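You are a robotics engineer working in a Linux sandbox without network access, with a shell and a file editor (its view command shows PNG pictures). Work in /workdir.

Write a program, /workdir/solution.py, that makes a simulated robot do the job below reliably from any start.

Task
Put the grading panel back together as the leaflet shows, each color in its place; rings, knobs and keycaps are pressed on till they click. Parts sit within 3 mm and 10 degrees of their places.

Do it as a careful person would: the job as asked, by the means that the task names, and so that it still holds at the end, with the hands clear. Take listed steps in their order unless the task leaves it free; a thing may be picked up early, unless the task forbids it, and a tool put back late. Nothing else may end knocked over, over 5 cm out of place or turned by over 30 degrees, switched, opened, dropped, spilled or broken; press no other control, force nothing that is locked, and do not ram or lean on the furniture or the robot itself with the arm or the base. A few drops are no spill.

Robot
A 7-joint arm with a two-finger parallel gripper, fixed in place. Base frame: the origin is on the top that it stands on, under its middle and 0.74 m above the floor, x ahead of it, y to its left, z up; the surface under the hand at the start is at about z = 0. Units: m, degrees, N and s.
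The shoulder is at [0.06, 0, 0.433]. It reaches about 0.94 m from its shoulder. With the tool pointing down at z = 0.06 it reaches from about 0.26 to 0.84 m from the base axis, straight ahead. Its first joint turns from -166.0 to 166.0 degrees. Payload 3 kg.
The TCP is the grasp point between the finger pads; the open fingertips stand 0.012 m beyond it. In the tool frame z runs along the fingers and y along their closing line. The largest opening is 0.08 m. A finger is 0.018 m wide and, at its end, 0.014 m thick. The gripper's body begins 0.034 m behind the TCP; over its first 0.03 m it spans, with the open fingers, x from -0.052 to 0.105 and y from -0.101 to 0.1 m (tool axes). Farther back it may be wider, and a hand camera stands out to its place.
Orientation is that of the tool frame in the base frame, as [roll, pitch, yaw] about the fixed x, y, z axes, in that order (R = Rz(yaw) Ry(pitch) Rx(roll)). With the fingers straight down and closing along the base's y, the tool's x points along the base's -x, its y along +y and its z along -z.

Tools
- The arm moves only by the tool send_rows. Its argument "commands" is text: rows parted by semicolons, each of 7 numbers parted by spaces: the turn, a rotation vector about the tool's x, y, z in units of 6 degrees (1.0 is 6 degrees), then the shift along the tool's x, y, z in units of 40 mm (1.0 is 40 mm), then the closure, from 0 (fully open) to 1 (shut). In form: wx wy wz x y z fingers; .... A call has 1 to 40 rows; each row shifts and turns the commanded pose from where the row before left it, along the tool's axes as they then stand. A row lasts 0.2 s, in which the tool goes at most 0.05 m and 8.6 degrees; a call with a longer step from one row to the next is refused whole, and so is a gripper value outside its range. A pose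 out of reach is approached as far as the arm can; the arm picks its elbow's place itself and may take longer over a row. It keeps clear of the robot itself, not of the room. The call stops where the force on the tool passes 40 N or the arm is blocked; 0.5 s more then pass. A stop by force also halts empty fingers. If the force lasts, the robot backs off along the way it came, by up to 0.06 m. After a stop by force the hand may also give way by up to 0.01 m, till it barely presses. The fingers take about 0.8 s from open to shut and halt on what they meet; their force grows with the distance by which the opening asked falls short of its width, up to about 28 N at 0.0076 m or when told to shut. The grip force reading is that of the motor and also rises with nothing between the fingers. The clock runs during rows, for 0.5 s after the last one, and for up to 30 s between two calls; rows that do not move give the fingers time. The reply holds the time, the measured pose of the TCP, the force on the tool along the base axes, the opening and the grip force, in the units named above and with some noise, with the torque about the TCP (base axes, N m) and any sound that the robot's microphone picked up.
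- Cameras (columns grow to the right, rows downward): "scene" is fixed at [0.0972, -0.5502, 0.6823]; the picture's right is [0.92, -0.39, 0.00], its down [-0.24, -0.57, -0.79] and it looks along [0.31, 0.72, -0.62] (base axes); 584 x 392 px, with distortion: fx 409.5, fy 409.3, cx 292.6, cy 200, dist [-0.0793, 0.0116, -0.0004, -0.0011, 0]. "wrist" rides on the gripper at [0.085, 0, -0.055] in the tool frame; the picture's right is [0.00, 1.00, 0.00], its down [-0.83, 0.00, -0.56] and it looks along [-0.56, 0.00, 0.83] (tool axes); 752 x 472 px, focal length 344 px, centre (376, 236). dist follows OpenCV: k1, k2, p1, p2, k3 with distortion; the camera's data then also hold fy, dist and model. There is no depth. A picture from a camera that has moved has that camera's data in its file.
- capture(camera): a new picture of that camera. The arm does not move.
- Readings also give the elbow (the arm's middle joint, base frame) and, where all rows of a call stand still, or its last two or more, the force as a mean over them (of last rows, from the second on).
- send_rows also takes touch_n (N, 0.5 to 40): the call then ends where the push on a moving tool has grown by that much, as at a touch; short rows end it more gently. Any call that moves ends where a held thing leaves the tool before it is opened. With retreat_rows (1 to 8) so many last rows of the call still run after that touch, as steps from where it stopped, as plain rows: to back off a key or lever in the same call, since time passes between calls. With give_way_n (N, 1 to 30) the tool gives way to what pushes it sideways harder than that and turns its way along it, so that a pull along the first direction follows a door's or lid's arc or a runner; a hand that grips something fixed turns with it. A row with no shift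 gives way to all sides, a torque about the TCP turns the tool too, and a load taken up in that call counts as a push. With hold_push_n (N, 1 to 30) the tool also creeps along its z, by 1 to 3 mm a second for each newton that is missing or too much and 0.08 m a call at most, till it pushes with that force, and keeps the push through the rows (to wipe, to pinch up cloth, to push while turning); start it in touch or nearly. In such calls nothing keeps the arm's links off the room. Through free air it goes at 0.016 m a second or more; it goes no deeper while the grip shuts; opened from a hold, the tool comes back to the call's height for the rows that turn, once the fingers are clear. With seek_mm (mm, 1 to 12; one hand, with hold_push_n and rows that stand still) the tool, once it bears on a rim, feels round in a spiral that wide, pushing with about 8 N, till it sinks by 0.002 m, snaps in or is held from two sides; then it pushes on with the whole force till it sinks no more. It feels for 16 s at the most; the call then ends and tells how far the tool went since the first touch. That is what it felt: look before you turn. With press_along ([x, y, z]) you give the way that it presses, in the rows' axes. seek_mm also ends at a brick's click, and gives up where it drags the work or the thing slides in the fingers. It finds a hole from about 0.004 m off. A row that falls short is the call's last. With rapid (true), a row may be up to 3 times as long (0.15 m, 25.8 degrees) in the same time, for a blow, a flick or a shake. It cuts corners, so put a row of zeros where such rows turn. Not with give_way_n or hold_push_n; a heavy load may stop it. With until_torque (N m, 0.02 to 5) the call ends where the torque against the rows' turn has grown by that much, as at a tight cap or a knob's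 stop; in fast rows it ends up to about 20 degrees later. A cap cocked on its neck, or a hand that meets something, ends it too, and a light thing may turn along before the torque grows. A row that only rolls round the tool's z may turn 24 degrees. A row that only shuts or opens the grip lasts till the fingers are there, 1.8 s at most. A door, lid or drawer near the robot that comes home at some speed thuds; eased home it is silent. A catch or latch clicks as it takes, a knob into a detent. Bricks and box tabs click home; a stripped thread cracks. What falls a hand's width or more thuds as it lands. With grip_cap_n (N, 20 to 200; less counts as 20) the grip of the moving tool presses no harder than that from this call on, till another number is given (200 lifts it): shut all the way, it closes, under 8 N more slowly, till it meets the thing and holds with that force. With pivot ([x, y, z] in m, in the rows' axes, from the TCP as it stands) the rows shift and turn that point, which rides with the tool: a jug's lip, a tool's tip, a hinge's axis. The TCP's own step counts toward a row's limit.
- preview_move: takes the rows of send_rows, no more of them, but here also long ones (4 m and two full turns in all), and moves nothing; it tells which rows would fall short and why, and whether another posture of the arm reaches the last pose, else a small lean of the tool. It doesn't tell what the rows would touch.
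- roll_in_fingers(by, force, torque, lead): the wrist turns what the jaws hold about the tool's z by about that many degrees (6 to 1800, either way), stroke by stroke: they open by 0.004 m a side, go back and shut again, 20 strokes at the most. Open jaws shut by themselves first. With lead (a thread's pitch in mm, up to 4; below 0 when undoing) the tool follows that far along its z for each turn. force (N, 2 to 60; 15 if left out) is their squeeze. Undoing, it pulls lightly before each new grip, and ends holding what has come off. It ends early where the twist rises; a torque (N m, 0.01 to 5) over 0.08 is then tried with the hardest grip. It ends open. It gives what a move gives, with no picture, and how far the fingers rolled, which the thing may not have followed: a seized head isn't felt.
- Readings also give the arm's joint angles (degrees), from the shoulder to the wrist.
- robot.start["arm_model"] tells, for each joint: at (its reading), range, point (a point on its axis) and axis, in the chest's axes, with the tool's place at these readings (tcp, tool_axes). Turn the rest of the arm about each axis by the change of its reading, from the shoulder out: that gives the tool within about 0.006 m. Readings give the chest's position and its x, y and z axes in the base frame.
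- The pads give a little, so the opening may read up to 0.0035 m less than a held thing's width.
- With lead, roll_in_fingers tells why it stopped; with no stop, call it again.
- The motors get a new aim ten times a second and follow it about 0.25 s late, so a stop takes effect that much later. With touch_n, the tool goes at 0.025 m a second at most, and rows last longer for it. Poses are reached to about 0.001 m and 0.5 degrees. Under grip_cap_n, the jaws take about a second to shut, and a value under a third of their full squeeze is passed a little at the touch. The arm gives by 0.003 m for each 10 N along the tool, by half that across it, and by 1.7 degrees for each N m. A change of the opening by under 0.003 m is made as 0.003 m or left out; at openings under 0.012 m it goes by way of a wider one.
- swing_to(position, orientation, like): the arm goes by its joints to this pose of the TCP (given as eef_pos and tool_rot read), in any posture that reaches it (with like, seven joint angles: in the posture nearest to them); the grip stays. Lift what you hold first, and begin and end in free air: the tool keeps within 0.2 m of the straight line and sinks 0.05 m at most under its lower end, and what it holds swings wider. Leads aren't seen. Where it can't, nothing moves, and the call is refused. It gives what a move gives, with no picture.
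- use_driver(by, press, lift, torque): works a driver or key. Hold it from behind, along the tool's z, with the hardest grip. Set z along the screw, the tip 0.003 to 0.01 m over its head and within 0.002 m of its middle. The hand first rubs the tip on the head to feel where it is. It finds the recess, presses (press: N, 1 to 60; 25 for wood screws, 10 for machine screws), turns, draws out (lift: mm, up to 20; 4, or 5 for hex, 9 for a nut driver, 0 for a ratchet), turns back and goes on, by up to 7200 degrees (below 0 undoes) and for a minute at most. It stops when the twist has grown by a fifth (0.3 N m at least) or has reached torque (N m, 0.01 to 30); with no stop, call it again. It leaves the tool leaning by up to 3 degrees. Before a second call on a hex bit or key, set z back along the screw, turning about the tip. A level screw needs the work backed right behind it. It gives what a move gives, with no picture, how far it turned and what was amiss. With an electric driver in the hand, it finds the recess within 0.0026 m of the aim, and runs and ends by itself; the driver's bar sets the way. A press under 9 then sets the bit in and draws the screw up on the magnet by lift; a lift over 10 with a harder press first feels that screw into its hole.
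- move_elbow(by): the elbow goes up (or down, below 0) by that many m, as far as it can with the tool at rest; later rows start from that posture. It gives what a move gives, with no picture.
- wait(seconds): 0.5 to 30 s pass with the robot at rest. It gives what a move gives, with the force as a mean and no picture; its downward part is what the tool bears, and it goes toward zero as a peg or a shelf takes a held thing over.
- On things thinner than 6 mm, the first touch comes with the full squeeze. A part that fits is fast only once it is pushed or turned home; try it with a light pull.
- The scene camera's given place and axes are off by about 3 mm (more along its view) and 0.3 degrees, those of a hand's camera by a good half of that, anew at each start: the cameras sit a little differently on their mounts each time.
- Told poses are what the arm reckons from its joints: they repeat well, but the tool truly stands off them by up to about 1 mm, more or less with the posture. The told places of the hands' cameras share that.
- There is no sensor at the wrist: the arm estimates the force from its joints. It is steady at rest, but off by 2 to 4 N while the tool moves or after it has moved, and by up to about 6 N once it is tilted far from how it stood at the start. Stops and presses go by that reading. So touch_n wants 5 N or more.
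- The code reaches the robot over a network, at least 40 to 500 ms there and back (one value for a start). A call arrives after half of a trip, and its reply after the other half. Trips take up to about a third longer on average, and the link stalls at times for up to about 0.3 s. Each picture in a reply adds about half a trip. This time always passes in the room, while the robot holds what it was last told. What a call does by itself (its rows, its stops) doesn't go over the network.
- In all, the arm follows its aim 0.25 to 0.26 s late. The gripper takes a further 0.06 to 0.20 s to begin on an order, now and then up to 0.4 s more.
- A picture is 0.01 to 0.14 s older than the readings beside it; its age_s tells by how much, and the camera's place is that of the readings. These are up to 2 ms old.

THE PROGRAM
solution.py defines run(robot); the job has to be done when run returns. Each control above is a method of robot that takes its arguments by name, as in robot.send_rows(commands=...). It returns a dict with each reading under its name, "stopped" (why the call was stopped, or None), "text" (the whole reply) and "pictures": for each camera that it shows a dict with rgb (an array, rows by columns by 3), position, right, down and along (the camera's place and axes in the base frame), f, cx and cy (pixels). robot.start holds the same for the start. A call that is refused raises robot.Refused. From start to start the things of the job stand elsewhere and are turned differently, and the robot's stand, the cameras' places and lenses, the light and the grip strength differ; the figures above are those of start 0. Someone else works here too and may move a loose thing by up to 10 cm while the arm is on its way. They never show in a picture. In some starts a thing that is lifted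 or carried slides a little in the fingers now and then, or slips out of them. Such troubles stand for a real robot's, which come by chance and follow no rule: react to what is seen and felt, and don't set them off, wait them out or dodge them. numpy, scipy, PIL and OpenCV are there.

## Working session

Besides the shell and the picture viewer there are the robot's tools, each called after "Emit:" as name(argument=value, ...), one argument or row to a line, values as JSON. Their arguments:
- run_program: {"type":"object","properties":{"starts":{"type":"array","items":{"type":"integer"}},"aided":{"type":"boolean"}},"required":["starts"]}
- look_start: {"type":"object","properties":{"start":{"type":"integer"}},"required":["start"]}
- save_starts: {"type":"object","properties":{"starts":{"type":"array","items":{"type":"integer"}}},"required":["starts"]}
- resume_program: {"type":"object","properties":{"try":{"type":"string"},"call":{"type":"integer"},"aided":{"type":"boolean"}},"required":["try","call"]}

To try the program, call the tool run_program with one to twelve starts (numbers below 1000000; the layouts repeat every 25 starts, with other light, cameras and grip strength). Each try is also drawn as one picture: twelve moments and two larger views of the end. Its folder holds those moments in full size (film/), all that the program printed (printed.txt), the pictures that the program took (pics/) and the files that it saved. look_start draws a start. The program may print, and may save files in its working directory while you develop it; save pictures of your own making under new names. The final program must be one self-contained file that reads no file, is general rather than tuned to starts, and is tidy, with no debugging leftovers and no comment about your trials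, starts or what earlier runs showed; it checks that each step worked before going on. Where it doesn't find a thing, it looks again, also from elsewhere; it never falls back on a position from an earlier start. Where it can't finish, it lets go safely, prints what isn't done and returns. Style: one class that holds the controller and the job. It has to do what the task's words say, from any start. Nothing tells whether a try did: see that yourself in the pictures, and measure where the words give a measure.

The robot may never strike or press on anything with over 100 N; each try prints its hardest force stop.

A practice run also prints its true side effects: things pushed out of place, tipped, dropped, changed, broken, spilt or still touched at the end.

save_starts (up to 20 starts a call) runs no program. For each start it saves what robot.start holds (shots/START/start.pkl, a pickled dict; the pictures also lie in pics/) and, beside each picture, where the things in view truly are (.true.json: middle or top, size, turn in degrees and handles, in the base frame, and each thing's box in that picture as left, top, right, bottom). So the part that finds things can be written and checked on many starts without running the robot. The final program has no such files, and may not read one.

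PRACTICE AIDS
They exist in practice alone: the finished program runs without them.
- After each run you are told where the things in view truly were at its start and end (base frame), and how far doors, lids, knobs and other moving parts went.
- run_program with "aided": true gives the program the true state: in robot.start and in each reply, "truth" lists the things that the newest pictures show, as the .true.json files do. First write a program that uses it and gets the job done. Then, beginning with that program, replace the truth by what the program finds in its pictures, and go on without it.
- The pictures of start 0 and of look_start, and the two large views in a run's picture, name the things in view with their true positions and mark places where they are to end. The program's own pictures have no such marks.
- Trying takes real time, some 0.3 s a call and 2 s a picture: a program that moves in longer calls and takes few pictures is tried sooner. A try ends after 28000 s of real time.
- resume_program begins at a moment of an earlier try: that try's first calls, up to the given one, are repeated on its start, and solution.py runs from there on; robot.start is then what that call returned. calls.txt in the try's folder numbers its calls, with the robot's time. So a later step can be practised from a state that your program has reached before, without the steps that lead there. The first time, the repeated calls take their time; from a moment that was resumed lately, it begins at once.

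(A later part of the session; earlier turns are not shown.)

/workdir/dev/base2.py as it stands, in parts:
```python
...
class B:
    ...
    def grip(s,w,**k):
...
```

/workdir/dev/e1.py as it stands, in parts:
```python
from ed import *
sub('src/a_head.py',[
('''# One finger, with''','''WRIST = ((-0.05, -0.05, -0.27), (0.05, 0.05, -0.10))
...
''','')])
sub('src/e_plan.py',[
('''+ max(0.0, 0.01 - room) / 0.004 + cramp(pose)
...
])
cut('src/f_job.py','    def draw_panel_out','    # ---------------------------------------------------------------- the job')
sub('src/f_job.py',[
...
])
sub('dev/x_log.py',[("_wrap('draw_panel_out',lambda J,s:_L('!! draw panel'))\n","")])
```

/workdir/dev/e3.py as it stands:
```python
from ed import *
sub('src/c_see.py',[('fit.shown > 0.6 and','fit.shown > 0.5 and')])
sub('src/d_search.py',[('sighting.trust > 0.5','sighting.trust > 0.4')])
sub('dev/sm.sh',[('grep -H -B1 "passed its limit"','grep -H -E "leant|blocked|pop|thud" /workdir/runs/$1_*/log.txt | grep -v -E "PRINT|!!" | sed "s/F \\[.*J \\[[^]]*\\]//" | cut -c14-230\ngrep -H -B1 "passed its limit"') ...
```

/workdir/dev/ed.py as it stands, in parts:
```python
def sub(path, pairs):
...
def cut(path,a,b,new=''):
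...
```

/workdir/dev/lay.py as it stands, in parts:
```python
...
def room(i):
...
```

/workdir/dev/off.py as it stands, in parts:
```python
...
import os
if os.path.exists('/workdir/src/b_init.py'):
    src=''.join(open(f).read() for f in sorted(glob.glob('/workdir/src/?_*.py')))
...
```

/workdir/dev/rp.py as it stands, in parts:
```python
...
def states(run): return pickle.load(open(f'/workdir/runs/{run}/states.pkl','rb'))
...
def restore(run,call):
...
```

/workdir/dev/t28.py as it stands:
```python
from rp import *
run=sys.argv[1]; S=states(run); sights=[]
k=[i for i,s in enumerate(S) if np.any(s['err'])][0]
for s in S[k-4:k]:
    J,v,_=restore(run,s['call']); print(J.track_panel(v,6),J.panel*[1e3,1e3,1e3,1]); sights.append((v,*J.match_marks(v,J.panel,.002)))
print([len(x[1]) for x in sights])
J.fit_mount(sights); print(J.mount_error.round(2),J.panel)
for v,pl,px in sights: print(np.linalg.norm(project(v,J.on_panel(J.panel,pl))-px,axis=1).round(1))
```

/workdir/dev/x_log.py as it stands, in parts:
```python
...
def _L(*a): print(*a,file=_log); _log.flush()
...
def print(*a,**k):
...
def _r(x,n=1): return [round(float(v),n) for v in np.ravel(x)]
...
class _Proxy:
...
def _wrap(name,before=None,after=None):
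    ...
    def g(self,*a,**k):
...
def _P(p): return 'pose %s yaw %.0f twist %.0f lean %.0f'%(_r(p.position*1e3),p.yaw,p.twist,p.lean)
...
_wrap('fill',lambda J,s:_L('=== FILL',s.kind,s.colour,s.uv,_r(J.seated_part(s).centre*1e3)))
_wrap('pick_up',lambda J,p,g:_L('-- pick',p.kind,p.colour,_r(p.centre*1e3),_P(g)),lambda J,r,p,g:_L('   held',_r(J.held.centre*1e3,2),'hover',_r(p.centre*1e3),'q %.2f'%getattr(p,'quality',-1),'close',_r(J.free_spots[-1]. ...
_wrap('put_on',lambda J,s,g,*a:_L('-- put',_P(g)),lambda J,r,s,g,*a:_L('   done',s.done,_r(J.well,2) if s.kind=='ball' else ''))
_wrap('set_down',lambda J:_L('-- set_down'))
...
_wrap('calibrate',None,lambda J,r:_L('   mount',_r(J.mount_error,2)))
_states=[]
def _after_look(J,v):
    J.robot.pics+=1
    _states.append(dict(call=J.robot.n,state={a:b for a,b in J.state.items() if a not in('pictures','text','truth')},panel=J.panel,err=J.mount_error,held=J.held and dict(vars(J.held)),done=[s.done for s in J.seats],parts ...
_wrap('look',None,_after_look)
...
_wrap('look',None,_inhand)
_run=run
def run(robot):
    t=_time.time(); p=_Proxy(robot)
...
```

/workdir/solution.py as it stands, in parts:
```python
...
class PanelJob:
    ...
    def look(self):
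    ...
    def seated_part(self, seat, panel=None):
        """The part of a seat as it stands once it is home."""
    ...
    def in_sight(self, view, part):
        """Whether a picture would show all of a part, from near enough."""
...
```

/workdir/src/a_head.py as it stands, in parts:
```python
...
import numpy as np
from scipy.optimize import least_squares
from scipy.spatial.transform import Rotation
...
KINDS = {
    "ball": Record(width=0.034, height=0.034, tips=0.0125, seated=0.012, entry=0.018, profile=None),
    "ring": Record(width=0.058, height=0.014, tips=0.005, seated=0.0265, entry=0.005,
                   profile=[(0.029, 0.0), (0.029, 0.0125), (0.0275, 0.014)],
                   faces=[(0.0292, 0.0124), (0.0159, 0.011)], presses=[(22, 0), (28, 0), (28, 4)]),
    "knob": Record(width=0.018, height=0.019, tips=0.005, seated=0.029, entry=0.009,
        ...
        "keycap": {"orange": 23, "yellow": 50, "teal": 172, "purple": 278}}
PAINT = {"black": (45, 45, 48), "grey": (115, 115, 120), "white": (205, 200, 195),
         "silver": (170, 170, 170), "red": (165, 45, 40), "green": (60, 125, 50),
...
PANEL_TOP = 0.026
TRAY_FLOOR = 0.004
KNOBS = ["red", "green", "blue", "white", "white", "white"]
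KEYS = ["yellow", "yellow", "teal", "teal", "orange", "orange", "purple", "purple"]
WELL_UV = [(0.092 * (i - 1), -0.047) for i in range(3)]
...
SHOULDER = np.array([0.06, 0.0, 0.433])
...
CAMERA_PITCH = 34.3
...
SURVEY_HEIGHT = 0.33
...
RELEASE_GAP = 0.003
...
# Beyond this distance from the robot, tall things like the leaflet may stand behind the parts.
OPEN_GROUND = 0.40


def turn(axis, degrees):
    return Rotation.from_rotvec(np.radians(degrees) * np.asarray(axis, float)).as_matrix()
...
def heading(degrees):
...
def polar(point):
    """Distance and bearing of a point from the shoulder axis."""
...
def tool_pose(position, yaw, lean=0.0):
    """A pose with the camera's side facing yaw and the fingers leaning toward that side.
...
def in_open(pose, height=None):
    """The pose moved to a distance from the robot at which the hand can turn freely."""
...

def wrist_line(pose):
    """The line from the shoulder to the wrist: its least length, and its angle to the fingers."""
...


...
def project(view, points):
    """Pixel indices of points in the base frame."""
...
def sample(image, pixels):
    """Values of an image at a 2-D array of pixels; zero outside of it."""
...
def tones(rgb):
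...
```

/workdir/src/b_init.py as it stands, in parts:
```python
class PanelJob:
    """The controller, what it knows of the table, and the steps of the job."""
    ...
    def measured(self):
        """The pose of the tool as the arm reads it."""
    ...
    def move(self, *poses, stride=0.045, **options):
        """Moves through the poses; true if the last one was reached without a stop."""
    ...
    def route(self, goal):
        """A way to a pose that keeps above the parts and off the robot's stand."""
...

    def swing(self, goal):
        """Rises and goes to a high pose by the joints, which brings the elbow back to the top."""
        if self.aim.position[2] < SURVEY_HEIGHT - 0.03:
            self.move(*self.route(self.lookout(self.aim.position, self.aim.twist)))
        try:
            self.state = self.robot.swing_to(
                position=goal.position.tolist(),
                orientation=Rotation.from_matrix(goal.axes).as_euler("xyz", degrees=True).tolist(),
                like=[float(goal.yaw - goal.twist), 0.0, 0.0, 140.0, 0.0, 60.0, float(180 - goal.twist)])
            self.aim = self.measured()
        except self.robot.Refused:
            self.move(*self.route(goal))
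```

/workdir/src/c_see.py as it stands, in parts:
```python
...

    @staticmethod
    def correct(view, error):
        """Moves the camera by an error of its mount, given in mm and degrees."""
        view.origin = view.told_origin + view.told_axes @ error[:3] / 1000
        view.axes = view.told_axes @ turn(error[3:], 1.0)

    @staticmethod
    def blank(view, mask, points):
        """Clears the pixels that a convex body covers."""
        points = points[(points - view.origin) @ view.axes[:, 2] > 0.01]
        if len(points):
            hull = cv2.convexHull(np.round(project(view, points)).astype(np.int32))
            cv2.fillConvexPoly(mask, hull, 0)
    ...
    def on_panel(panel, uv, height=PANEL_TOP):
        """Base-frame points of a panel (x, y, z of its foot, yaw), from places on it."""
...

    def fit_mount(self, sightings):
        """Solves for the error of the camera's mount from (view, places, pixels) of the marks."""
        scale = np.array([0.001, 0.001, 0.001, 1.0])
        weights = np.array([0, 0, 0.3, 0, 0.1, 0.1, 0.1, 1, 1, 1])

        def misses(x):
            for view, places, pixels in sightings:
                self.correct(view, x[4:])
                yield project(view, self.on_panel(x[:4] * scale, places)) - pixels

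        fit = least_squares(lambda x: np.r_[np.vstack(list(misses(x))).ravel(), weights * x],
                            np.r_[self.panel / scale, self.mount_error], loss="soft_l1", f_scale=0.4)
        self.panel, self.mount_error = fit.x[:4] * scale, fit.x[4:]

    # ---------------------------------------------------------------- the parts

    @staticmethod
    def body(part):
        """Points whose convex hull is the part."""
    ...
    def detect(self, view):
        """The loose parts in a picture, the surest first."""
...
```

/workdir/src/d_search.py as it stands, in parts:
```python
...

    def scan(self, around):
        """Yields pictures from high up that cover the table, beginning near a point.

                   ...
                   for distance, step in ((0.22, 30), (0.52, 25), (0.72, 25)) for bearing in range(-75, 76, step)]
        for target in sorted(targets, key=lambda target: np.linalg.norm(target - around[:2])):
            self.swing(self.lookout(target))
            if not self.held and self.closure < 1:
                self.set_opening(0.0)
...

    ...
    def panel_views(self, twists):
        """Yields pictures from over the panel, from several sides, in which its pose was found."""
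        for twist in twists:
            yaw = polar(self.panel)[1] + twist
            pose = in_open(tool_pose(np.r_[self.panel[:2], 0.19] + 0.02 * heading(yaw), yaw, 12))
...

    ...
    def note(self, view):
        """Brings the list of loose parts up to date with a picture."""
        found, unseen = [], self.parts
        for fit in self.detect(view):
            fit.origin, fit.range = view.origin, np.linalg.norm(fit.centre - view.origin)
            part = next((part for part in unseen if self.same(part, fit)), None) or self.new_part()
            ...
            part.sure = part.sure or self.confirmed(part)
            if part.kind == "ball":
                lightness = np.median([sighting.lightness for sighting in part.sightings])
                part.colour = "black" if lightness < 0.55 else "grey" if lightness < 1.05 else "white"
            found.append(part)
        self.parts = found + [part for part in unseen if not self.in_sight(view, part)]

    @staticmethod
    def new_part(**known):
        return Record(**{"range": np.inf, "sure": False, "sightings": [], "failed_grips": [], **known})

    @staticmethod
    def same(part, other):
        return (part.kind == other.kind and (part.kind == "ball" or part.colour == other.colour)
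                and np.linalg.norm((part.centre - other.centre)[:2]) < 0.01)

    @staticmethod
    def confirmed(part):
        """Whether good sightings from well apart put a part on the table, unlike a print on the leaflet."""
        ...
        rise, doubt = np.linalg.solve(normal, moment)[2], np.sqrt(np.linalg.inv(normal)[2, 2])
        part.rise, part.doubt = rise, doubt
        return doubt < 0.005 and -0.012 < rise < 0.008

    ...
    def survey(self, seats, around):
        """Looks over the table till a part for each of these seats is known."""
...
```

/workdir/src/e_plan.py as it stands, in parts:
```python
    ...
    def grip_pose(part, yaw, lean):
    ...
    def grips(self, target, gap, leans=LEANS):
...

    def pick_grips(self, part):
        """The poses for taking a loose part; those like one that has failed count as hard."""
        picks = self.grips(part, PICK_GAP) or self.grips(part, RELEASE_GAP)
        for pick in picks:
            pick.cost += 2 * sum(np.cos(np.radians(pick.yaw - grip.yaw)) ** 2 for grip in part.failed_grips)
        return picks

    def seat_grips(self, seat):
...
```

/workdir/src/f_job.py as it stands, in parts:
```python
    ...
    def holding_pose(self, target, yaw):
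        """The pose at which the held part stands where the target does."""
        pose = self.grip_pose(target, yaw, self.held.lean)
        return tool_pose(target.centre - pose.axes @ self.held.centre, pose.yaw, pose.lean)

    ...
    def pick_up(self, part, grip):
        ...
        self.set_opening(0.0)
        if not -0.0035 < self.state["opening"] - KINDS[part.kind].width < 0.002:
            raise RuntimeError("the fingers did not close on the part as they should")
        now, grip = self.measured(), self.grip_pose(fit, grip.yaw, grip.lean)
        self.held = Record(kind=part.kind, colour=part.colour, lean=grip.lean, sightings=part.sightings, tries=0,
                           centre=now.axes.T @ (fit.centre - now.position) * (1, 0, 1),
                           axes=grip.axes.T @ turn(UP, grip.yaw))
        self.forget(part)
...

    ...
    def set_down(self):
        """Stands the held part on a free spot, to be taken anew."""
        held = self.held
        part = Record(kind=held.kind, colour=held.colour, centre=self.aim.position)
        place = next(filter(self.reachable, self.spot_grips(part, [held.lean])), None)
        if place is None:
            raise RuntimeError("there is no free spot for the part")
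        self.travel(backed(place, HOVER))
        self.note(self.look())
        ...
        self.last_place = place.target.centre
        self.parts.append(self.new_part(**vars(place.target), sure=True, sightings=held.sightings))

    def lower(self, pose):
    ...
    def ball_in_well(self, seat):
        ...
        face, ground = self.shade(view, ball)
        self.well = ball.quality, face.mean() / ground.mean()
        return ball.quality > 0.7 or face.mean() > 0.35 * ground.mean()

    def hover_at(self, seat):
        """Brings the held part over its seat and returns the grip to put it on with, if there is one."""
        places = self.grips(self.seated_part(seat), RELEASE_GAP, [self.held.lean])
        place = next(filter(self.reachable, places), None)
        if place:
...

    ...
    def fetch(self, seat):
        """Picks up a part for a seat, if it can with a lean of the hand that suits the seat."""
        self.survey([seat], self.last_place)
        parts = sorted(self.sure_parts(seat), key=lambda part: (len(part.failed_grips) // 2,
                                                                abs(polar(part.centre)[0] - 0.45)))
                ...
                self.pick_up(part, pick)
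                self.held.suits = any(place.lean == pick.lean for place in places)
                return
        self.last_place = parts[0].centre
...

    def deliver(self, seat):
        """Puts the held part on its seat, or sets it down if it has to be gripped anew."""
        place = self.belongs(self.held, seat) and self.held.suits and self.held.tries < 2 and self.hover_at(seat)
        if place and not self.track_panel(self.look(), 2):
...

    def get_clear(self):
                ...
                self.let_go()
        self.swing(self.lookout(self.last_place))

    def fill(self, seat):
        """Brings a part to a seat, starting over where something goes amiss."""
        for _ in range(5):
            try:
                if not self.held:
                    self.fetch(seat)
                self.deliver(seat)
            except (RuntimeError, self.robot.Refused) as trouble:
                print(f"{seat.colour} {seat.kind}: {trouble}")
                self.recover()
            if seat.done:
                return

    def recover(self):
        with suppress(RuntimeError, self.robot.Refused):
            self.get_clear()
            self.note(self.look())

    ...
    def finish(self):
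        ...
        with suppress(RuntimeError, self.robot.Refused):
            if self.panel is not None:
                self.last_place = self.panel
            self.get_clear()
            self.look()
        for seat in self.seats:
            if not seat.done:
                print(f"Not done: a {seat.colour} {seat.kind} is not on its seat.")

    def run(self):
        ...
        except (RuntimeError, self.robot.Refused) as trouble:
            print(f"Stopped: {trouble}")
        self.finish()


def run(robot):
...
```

```bash
cd /workdir/dev; cat > e4.py <<'E'
from ed import *
s=open('/workdir/src/b_init.py').read(); i=s.index('    def swing(self, goal):')
open('/workdir/src/b_init.py','w').write(s[:i]+'''    def swing(self, goal):
        """Rises and goes to a high pose by the joints, which brings the elbow back to the top.

        It goes in short arcs, as the arm would find its own way for a long one, blind to the room.
        """
        distance, here = polar(self.aim.position)
        if self.aim.position[2] < SURVEY_HEIGHT - 0.03:
            self.move(in_open(self.aim), high_pose(np.clip(distance, 0.42, 0.52), here, self.aim.twist))
        there = polar(goal.position)[1]
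        bearings = np.linspace(here, there, 2 + int(abs(there - here) / 55))[1:-1]
        for pose in [high_pose(0.42, bearing) for bearing in bearings] + [goal]:
            try:
                self.state = self.robot.swing_to(
                    position=pose.position.tolist(),
                    orientation=Rotation.from_matrix(pose.axes).as_euler("xyz", degrees=True).tolist(),
                    like=[float(pose.yaw - pose.twist), 0.0, 0.0, 140.0, 0.0, 60.0, float(180 - pose.twist)])
                self.aim = self.measured()
            except self.robot.Refused:
                self.move(*self.route(pose))
''')
sub('src/a_head.py',[('''def wrist_line(''','''def high_pose(distance, bearing, twist=180, lean=0.0):
    return tool_pose(np.r_[SHOULDER[:2], SURVEY_HEIGHT] + distance * heading(bearing), bearing + twist, lean)


def lookout(target):
    """A high pose from which the camera sees a point on the table."""
    distance, bearing = polar(target)
    stand = np.clip(distance - 0.12, 0.35, 0.52)
    lean = CAMERA_PITCH - np.degrees(np.arctan2(distance - stand + 0.10, SURVEY_HEIGHT + 0.08))
    return high_pose(stand, bearing, lean=np.clip(lean, 0, 40))


def wrist_line('''),
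('TRAY_FLOOR = 0.004\n','TRAY_FLOOR = 0.004\nTRAY_RIM = 0.010\n'),
('''OPEN_GROUND = 0.40
''','''OPEN_GROUND = 0.40
# The time on the robot's clock after which nothing more is tried.
PATIENCE = 3000
''')])
cut('src/d_search.py','    @staticmethod\n    def lookout','    def scan(')
sub('src/d_search.py',[
('''        for target in sorted(targets, key=lambda target: np.linalg.norm(target - around[:2])):
            self.swing(self.lookout(target))
''','''        last = around[:2]
        while targets:
            ways = np.linalg.norm(targets - around[:2], axis=1) + 0.4 * np.linalg.norm(targets - last, axis=1)
            last = targets.pop(ways.argmin())
            self.swing(lookout(last))
'''),
('''        for twist in twists:
            yaw''','''        self.swing(lookout(self.panel))
        for twist in twists:
            yaw'''),
('''        found, unseen = [], self.parts
        for fit in self.detect(view):
''','''        found, unseen, fits = [], self.parts, self.detect(view)
        ground = self.ground_edges(view, fits)
        for fit in fits:
            fit.ground = ground
'''),
])
sub('src/f_job.py',[('self.swing(self.lookout(self.last_place))','self.swing(lookout(self.last_place))'),
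('''        if not -0.0035 < self.state["opening"] - KINDS[part.kind].width < 0.002:''','''        if not 0 < KINDS[part.kind].width - self.state["opening"] < 0.0035:'''),
('''        for _ in range(5):
            try:
''','''        for _ in range(5):
            if seat.done or self.state["t"] > PATIENCE:
                return
            try:
'''),
('''                self.recover()
            if seat.done:
                return
''','''                self.recover()
''')])
cut('src/c_see.py','    def fit_mount(','    # ---------------------------------------------------------------- the parts','''    def fit_mount(self, sightings):
        """Solves for the small error of the camera's mount from (view, places, pixels) of the marks."""
        scale = np.array([0.001, 0.001, 0.001, 1.0])
        weights = np.array([0, 0, 0.5, 0, 0.3, 0.3, 0.3, 4, 4, 4])

        def misses(x):
            for view, places, pixels in sightings:
                self.correct(view, x[4:])
                off = (project(view, self.on_panel(x[:4] * scale, places)) - pixels).ravel()
                yield off / (1 + (off / 0.8) ** 2) ** 0.25
            yield weights * x

        fit = least_squares(lambda x: np.concatenate(list(misses(x))), np.r_[self.panel / scale, self.mount_error])
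        self.panel, self.mount_error = fit.x[:4] * scale, fit.x[4:]

''')
sub('src/c_see.py',[('''    @staticmethod
    def overlap(''','''    def ground_edges(self, view, parts):
        """A map of the edges that a picture shows round the parts, with the camera's data."""
        free = view.free.copy()
        for part in parts:
            self.blank(view, free, self.body(part))
        slopes = np.hypot(*np.gradient(view.tones[..., 0])) * cv2.erode(free, np.ones((3, 3)))
        return Record(slopes=slopes, origin=view.origin, axes=view.axes, centre=view.centre, focal=view.focal)

    @staticmethod
    def overlap(''')])
sub('src/e_plan.py',[('''    def pick_grips(self, part):
        """The poses for taking a loose part; those like one that has failed count as hard."""
''','''    @staticmethod
    def roughness(part, yaw):
        """How strong an edge, such as a tray's rim, runs where the fingers come down beside a part."""
        along, out = np.meshgrid((-0.009, 0.0, 0.009), KINDS[part.kind].width / 2 + np.arange(0.001, 0.022, 0.001))
        points = np.vstack([along[..., None] * heading(yaw) + out[..., None] * heading(yaw + side)
                            for side in (-90, 90)]) + np.r_[part.centre[:2], TRAY_RIM]
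        grounds = [sighting.ground for sighting in part.sightings if part.sightings and PanelJob.same(sighting, part)]
        return np.mean([sample(ground.slopes, project(ground, points)).max() for ground in grounds] or 0.0)

    def pick_grips(self, part):
        """The poses for taking a loose part; those on rough ground or like one that has failed count as hard."""
'''),
('''            pick.cost += 2 * sum(np.cos''','''            pick.cost += np.interp(self.roughness(part, pick.yaw), (0.03, 0.08), (0, 2))
            pick.cost += 2 * sum(np.cos''')])
sub('dev/x_log.py',[("parts=[dict(vars(p),failed_grips=[]) for p in J.parts]","parts=[_lean(p) for p in J.parts]"),
("held=J.held and dict(vars(J.held))","held=J.held and dict(vars(J.held),sightings=[])"),
("_states=[]\n","_states=[]\ndef _lean(p): return dict(vars(p),failed_grips=[],ground=None,sightings=[Record(**dict(vars(s),ground=None)) for s in p.sightings])\n")])
E
python3 e4.py; for r in 016_start123 016_start124 015_start79 014_start52; do python3 t28.py $r | sed -n 6p; grep "   mount" ../runs/$r/log.txt; done
cat > t29.py <<'E'
from rp import *
for r in sys.argv[1:]:
    run,upto=r.split(':'); S=states(run); err=S[-1]['err']; parts=[]
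    for s in S:
        if s['call']>int(upto): break
        if s['held']: continue
        J,v,_=restore(run,s['call']); J.correct(v,err); J.panel=S[8]['panel']; J.parts=parts; J.note(v); parts=J.parts
    print(run,'yaw 0..165')
    for p in parts:
        if p.sure and (p.kind in('ring','ball') or p.colour in('red','yellow','white')): print('  ',p.kind,p.colour,p.centre[:2].round(2),len(p.sightings),' '.join('%3d'%(J.roughness(p,y)*1e3) for y in range(0,180,15)))
E
python3 t29.py 016_start111:40 015_start89:132 015_start94:40
```

```text
[ 1.02  0.55  1.49 -0.15 -0.05  0.06] [2.28844194e-01 3.49440434e-01 4.31387623e-04 1.53947271e+02]
   mount [11.92, 1.13, 2.09, -0.18, -2.67, 6.61]
[-0.13  2.27  2.84 -0.1   0.01  0.  ] [ 4.40435873e-01 -2.28884024e-01  5.69474916e-04  2.76343664e+02]
   mount [0.01, 1.79, 3.45, -0.16, -0.02, 0.1]
[-0.28 -0.16 -1.59  0.01  0.04  0.02] [ 4.43248926e-01 -3.01508919e-01 -5.23903176e-04  2.86667318e+02]
   mount [-0.34, -0.04, -1.89, 0.01, 0.05, 0.08]
[-1.03  0.6   0.15 -0.07 -0.06 -0.01] [2.26349429e-01 3.60595734e-01 3.05241039e-05 1.99654067e+02]
   mount [-0.81, 0.5, 0.05, -0.1, -0.11, 0.07]
016_start111 yaw 0..165
   ball grey [0.35 0.57] 6 153 115 105  98  93  86 137 137 149 133 181 161
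   ball black [0.26 0.58] 6 143 156 130 120 106  99  50  52  56  63  81 121
   ring silver [0.27 0.68] 5  39  34  42  41  48  49  52  50  46  47  47  42
   ball white [0.18 0.59] 4 160 177 243 195 188 136  88  45  43  53  97 150
   ring silver [0.11 0.71] 3  44  46  89 100  74  78  86 107 128 123  77  44
   knob white [0.24 0.05] 5  29  39  58  59  70  66  68  63  50  40  30  26
   knob white [0.19 0.05] 4  37  49  55  52  59  62  66  61  41  28  30  29
   knob white [0.39 0.12] 6  34  33  30  37  51  60  51  59  48  40  33  33
   keycap yellow [0.34 0.12] 6  37  35  43  40  41  35  41  38  41  39  37  36
   keycap yellow [ 0.19 -0.02] 2  28  45  48  54  51  52  50  62  58  33  26  26
   knob red [0.29 0.12] 5  36  39  43  42  49  48  49  54  47  48  40  36
   ring silver [0.36 0.67] 3  33  37  42  48  46  56  56  50  37  32  36  36
015_start89 yaw 0..165
   ring silver [0.11 0.75] 4  47  37  69 224 239 219 230 215 185 121  64  56
   knob white [0.24 0.13] 3  47  56  56  63  82  61  68  70  47  59  44  40
   knob white [0.19 0.13] 3  41  45  60  70  80  76  78  73  69  58  45  36
   keycap yellow [0.34 0.19] 4  40  46  39  38  37  35  41  42  50  44  43  44
   knob white [0.39 0.19] 5  40  40  35  39  45  43  42  47  42  39  42  41
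   knob red [0.29 0.19] 5  44  49  49  55  63  55  51  56  41  44  39  38
   keycap yellow [0.19 0.06] 2  38  91 102  98 101  86  86  92  85  75  36  42
015_start94 yaw 0..165
   ball black [0.29 0.56] 6 141 107 131 116 138  83  62  57  59  69 123 112
   ball white [0.21 0.58] 6 150 162 168 134 107  90  48  46  48  54  84 115
   ring silver [0.22 0.71] 4 139 272 281 249  55  88 233 268 277 244 218  66
   ring silver [0.4  0.64] 5  33  35  40  48  57  58  57  52  35  31  36  31
   ball grey [0.37 0.54] 6 187 146 140 119  88  73  81  82 107 132 191 189
   ring silver [0.31 0.66] 6  37  37  37  40  41  39  45  40  38  37  40  39
   knob white [0.39 0.12] 6  38  35  39  37  46  48  44  48  40  36  39  38
   knob white [0.19 0.06] 6  37  46  48  50  48  48  49  55  40  28  31  29
   knob white [0.24 0.05] 6  32  35  43  56  51  53  51  53  50  39  34  30
   keycap yellow [ 0.19 -0.01] 4  32  36  44  51  45  43  43  43  43  30  32  32
   knob red [0.29 0.12] 6  39  47  51  58  53  58  51  57  54  45  35  36
   keycap yellow [0.34 0.12] 6  43  43  46  46  42  41  40  41  42  38  41  45
```

```bash
cd /workdir/dev; cat > e5.py <<'E'
from ed import *
sub('src/c_see.py',[('''        """A map of the edges that a picture shows round the parts, with the camera's data."""''','''        """A map of the thin lines that a picture shows round the parts, with the camera's data."""'''),
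('def ground_edges','def ground_lines'),
('''        slopes = np.hypot(*np.gradient(view.tones[..., 0])) * cv2.erode(free, np.ones((3, 3)))
        return Record(slopes=slopes,''','''        lines = abs(cv2.Laplacian(view.tones[..., 0], cv2.CV_32F, ksize=3)) / 4 * cv2.erode(free, np.ones((3, 3)))
        return Record(lines=lines,''')])
sub('src/d_search.py',[('ground_edges','ground_lines')])
sub('src/e_plan.py',[('ground.slopes','ground.lines')])
E
python3 e5.py; python3 t29.py 016_start111:40 015_start89:132 015_start94:40 | grep -v ball
```

```text
016_start111 yaw 0..165
   ring silver [0.27 0.68] 5  14  13  12  24  24  26  16  17  14  13  15  16
   ring silver [0.11 0.71] 3  12  17  85 120  72  59  63  89  88  86  40  14
   knob white [0.24 0.05] 5   9  14  16  23  30  28  32  34  23  17  10   9
   knob white [0.19 0.05] 4  11  14  18  18  19  24  21  25  15  15  12  12
   knob white [0.39 0.12] 6  12  11  12  12  20  23  22  24  18  16  13  11
   keycap yellow [0.34 0.12] 6  12  13  16  16  18  15  19  15  22  17  13  12
   keycap yellow [ 0.19 -0.02] 2  12  19  26  33  22  34  27  33  32  15  13  13
   knob red [0.29 0.12] 5  13  13  16  18  19  24  17  24  16  17  17  10
   ring silver [0.36 0.67] 3  12  11  13  14  19  45  47  34  15  10  15  15
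015_start89 yaw 0..165
   ring silver [0.11 0.75] 4  25  22  54 268 283 250 269 284 251 147  29  23
   knob white [0.24 0.13] 3  24  28  24  29  39  32  37  31  27  31  23  15
   knob white [0.19 0.13] 3  19  16  30  35  48  43  47  49  41  33  15  24
   keycap yellow [0.34 0.19] 4  20  26  16  21  19  22  22  26  19  16  20  18
   knob white [0.39 0.19] 5  15  17  15  17  20  19  20  19  16  18  16  14
   knob red [0.29 0.19] 5  19  22  25  27  36  30  26  30  23  19  17  15
   keycap yellow [0.19 0.06] 2  21  41  86  56  77  54  61  64  60  41  25  31
015_start94 yaw 0..165
   ring silver [0.22 0.71] 4 122 185 201 166  34  71 125 192 187 175 155  97
   ring silver [0.4  0.64] 5  16  16  16  25  58  52  50  26  15  16  17  20
   ring silver [0.31 0.66] 6  15  20  18  18  18  20  23  20  20  14  16  16
   knob white [0.39 0.12] 6  16  20  18  18  25  20  23  22  20  18  16  19
   knob white [0.19 0.06] 6  18  23  21  28  25  31  26  30  18  22  21  16
   knob white [0.24 0.05] 6  19  17  19  21  26  24  27  27  28  21  17  15
   keycap yellow [ 0.19 -0.01] 4  16  17  17  23  28  26  28  27  27  20  16  18
   knob red [0.29 0.12] 6  17  20  20  25  25  24  25  31  27  23  17  20
   keycap yellow [0.34 0.12] 6  15  16  23  21  20  22  20  25  21  20  18  18
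```

```bash
cd /workdir; for f in runs/01[2-6]_*/log.txt; do n=$(grep -c -E "no longer where|not between the" $f); if [ $n -gt 0 ]; then echo "$f $(grep -A12 -B3 -m1 -E 'PRINT.*(no longer where|not between the)' $f | grep -E 'TRUTH new|PRINT' | cut -c1-70 | tr '\n' ' ' | tr -s ' ')"; fi; done | cut -c6-230
```

```text
012_start26/log.txt 
012_start28/log.txt 
012_start30/log.txt 
012_start32/log.txt 
012_start37/log.txt 
012_start42/log.txt 
012_start43/log.txt 
014_start51/log.txt PRINT purple keycap: the part is no longer where it was seen 
014_start57/log.txt  TRUTH new green knob [0.335, -0.143, 0.014] 44.0 0 PRINT green knob: the part is no longer where it was seen 
014_start60/log.txt  TRUTH new green knob [0.063, -0.284, 0.014] 0.0 0 PRINT green knob: the part is no longer where it was seen 
014_start71/log.txt PRINT teal keycap: the part is not between the fingers 
015_start89/log.txt  TRUTH new trackball ring [0.114, 0.752, 0.007] -16.0 0 PRINT silver ring: the part is no longer where it was seen 
015_start95/log.txt  TRUTH new trackball ring [-0.049, 0.684, 0.007] -55.0 0 PRINT silver ring: the part is not between the fingers 
016_start111/log.txt PRINT silver ring: the part is no longer where it was seen 
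016_start115/log.txt PRINT teal keycap: the part is no longer where it was seen 
016_start123/log.txt  TRUTH new teal keycap [0.409, -0.004, 0.012] -103.0 0 PRINT teal keycap: the part is no longer where it was seen 
```

```bash
cd /workdir; for f in runs/012_*/printed.txt; do echo "$f $(grep -E 'no longer|not between' $f | tr '\n' ' ') $(grep 'TRUTH new' ${f%/*}/log.txt | head -3 | tr '\n' ' ' | tr -s ' ')"; done | cut -c6-250; grep -c "" runs/016_start123/log.txt; grep -B12 -A3 -m1 "no longer where" runs/016_start123/log.txt | cut -c1-160
```

```text
012_start26/printed.txt green knob: the part is no longer where it was seen   TRUTH new black trackball [0.238, 0.255, 0.029] 88.0 27 TRUTH new grey trackball [0.238, 0.163, 0.029] -160.0 24 TRUTH new green knob [0.332, -0.178, 0.014] 102.0 0 
012_start28/printed.txt white knob: the part is not between the fingers white knob: the part is not between the fingers white knob: the part is not between the fingers white knob: the part is not between the fingers white knob: the part is not b
012_start30/printed.txt white knob: the part is no longer where it was seen   TRUTH new yellow keycap [0.346, 0.107, 0.012] -70.0 0 
012_start32/printed.txt silver ring: the part is no longer where it was seen teal keycap: the part is not between the fingers   TRUTH new black trackball [0.41, 0.1, 0.029] 31.0 22 TRUTH new white trackball [0.547, -0.024, 0.029] 17.0 19 TRUTH n
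012_start35/printed.txt   TRUTH new blue knob [0.427, -0.347, 0.043] 47.0 33 
012_start37/printed.txt silver ring: the part is no longer where it was seen white knob: the part is not between the fingers white knob: the part is not between the fingers white knob: the part is not between the fingers white knob: the part is 
012_start42/printed.txt silver ring: the part is no longer where it was seen white knob: the part is not between the fingers white knob: the part is not between the fingers white knob: the part is not between the fingers white knob: the part is 
012_start43/printed.txt white knob: the part is not between the fingers white knob: the part is not between the fingers white knob: the part is not between the fingers white knob: the part is not between the fingers white knob: the part is not b
16136
4018 capture
   note 40 sure 1 missing [('black', 'ball'), ('grey', 'ball'), ('silver', 'ring'), ('silver', 'ring'), ('silver', 'ring')]
4019 swing_to 1 {'position': [0.39, 0.13, 0.33], 'orientation': [-180.0, -38.48, -159.0], 'like': [21.0, 0.0, 0.0, 140.0, 0.0, 60.0, 0.0]} t 6927.4 [386.4, 125.
4020 capture
   note 38 sure 2 missing [('black', 'ball'), ('grey', 'ball'), ('silver', 'ring'), ('silver', 'ring'), ('silver', 'ring')]
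4021 preview 9 ok
4022 preview 9 ok
-- pick keycap teal [395.2, 36.0, 11.5] pose [395.2, 36.0, 19.0] yaw 164 twist 158 lean 0
4023 send_rows 15 {} t 6932.1 [396.8, 35.5, 80.1] [-179.9, 0.2, 164.3] F [-0.4, 1.6, -0.8] op 0.033 0.1 J [7, 26, -2, 160, -8, -7, 28]  {'hardest press of base,
4024 capture
   TRUTH new teal keycap [0.409, -0.004, 0.012] -103.0 0
   note 39 sure 1 missing [('black', 'ball'), ('grey', 'ball'), ('silver', 'ring'), ('silver', 'ring'), ('silver', 'ring')]
PRINT teal keycap: the part is no longer where it was seen
!! recover RuntimeError: the part is no longer where it was seen
4025 send_rows 11 {} t 6935.6 [407.7, 36.1, 329.0] [179.8, 0.2, 164.2] F [-3.1, 0.6, -2.1] op 0.033 0.0 J [-3, -26, 10, 162, 6, 44, 16]  {'hardest press of base
4026 swing_to 1 {'position': [0.41, 0.04, 0.33], 'orientation': [-180.0, -22.3, -173.87], 'like': [6.13, 0.0, 0.0, 140.0, 0.0, 60.0, 0.0]} t 6937.0 [408.3, 37.4
```

```bash
cd /workdir/dev; cat > e6.py <<'E'
from ed import *
sub('src/a_head.py',[('from scipy.optimize import least_squares','from scipy.optimize import least_squares, linear_sum_assignment'),
('''PAINT = {''','''# How light the balls look against the tray, and the rough colours for drawing the panel.
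LIGHTNESS = {"black": 0.35, "grey": 0.85, "white": 1.3}
PAINT = {''')])
sub('src/d_search.py',[
('''            fit.ground = ground
            fit.origin, fit.range = view.origin, np.linalg.norm(fit.centre - view.origin)
''','''            fit.ground, fit.origin, fit.range = ground, view.origin, np.linalg.norm(fit.centre - view.origin)
'''),
('''            if part.kind == "ball":
                lightness = np.median([sighting.lightness for sighting in part.sightings])
                part.colour = "black" if lightness < 0.55 else "grey" if lightness < 1.05 else "white"
''',''),
('''if not self.in_sight(view, part)]
''','''if not self.in_sight(view, part)]
        self.name_balls()

    def name_balls(self):
        """Deals the colours of the empty wells out to the known balls by their lightness."""
        balls = [part for part in self.parts if part.kind == "ball" and part.sure]
        colours = [seat.colour for seat in self.steps[0] if not seat.done]
        seen = [np.median([sighting.lightness for sighting in ball.sightings]) for ball in balls]
        misfits = np.log(np.divide.outer(seen, [LIGHTNESS[colour] for colour in colours])) ** 2
        dealt = dict(zip(*linear_sum_assignment(misfits)))
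        for index, ball in enumerate(balls):
            ball.colour = colours[dealt[index]] if index in dealt else "spare"
'''),
('''        part.rise, part.doubt = rise, doubt
''','')])
cut('src/e_plan.py','    @staticmethod\n    def roughness','    def pick_grips','''    def roughness(self, part, yaw):
        """How strong a line, such as a tray's rim, runs where the fingers come down beside a part."""
        kind = KINDS[part.kind]
        grounds = [sighting.ground for sighting in part.sightings if self.same(sighting, part)]
        if kind.tips > TRAY_RIM or not grounds:
            return 0.0
        along, out = np.meshgrid((-0.009, 0.0, 0.009), kind.width / 2 + np.arange(0.001, 0.022, 0.001))
        points = np.vstack([along[..., None] * heading(yaw) + out[..., None] * heading(yaw + side)
                            for side in (-90, 90)]) + np.r_[part.centre[:2], TRAY_RIM]
        return np.mean([sample(ground.lines, project(ground, points)).max() for ground in grounds])

''')
sub('src/e_plan.py',[('(0.03, 0.08), (0, 2))','(0.03, 0.07, 0.25), (0, 2, 3))')])
sub('src/f_job.py',[
('''        now, grip = self.measured(), self.grip_pose(fit, grip.yaw, grip.lean)
        self.held = Record(kind=part.kind, colour=part.colour, lean=grip.lean, sightings=part.sightings, tries=0,
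''','''        now, grip = self.measured(), self.grip_pose(fit, grip.yaw, grip.lean)
        grip.target = fit
        self.held = Record(kind=part.kind, colour=part.colour, grip=grip, sightings=part.sightings, tries=0,
'''),
('pose = self.grip_pose(target, yaw, self.held.lean)','pose = self.grip_pose(target, yaw, self.held.grip.lean)'),
('''        """Stands the held part on a free spot, to be taken anew."""''','''        """Stands the held part on a free spot, or else where it came from, to be taken anew."""'''),
('''self.spot_grips(part, [held.lean])), None)
        if place is None:
            raise RuntimeError("there is no free spot for the part")
''','''self.spot_grips(part, [held.grip.lean])), held.grip)
'''),
('''        self.parts.append(self.new_part(**vars(place.target), sure=True, sightings=held.sightings))
''','''        self.parts.append(self.new_part(kind=held.kind, colour=held.colour, centre=place.target.centre,
                                        axes=place.target.axes, sure=True, sightings=held.sightings))
'''),
('''        self.well = ball.quality, face.mean() / ground.mean()
''',''),
('''        places = self.grips(self.seated_part(seat), RELEASE_GAP, [self.held.lean])
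''','''        places = [place for place in self.seat_grips(seat) if place.lean == self.held.grip.lean]
'''),
('''        self.survey([seat], self.last_place)
''','''        alike = [other for other in self.steps[0] if not other.done] if seat.kind == "ball" else [seat]
        self.survey(alike, self.last_place)
'''),
('''                self.held.suits = any(place.lean == pick.lean for place in places)
''',''),
(' and self.held.suits and',' and'),
('''            if self.panel is not None:
                self.last_place = self.panel
            self.get_clear()
            self.look()
''','''            self.get_clear()
'''),
('Not done: a {seat.colour}','Not done: one {seat.colour}'),
('''            print(f"Stopped: {trouble}")
        self.finish()
''','''            print(f"Stopped: {trouble}")
        finally:
            self.finish()
'''),
])
sub('dev/x_log.py',[("_L('   done',s.done,_r(J.well,2) if s.kind=='ball' else '')","_L('   done',s.done)"),
("held=J.held and dict(vars(J.held),sightings=[])","held=J.held and dict(vars(J.held),sightings=[],grip=None)"),
("_run=run\n","def _end(J,r):\n    if J.panel is not None: J.swing(lookout(J.panel)); J.look()\n_wrap('finish',None,_end)\n_run=run\n"),
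("_wrap('pick_up',lambda J,p,g:_L('-- pick',p.kind,p.colour,_r(p.centre*1e3),_P(g))","_wrap('pick_up',lambda J,p,g:_L('-- pick',p.kind,p.colour,_r(p.centre*1e3),_P(g),'rough %.0f cost %.1f'%(J.roughness(p,g.yaw)*1e3,g.cost))")])
E
python3 e6.py; cd ..; python3 dev/build.py dev/x_log.py; python3 - <<'E'
import numpy as np
from scipy.optimize import linear_sum_assignment as l
for a,b in (([],[1.,2.]),([1.],[]),([],[])): print(dict(zip(*l(np.log(np.divide.outer(a,b))**2))))
E
python3 -m pyflakes solution.py 2>&1 | head; cd dev; python3 t29.py 015_start94:40
```

```text
1399 lines
{}
{}
{}
python3.13: No module named pyflakes
015_start94 yaw 0..165
   ball black [0.29 0.56] 6   0   0   0   0   0   0   0   0   0   0   0   0
   ball white [0.21 0.58] 6   0   0   0   0   0   0   0   0   0   0   0   0
   ring silver [0.22 0.71] 4 122 185 201 166  34  71 125 192 187 175 155  97
   ring silver [0.4  0.64] 5  16  16  16  25  58  52  50  26  15  16  17  20
   ball grey [0.37 0.54] 6   0   0   0   0   0   0   0   0   0   0   0   0
   ring silver [0.31 0.66] 6  15  20  18  18  18  20  23  20  20  14  16  16
   knob white [0.39 0.12] 6  16  20  18  18  25  20  23  22  20  18  16  19
   knob white [0.19 0.06] 6  18  23  21  28  25  31  26  30  18  22  21  16
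   knob white [0.24 0.05] 6  19  17  19  21  26  24  27  27  28  21  17  15
   keycap yellow [ 0.19 -0.01] 4  16  17  17  23  28  26  28  27  27  20  16  18
   knob red [0.29 0.12] 6  17  20  20  25  25  24  25  31  27  23  17  20
   keycap yellow [0.34 0.12] 6  15  16  23  21  20  22  20  25  21  20  18  18
```

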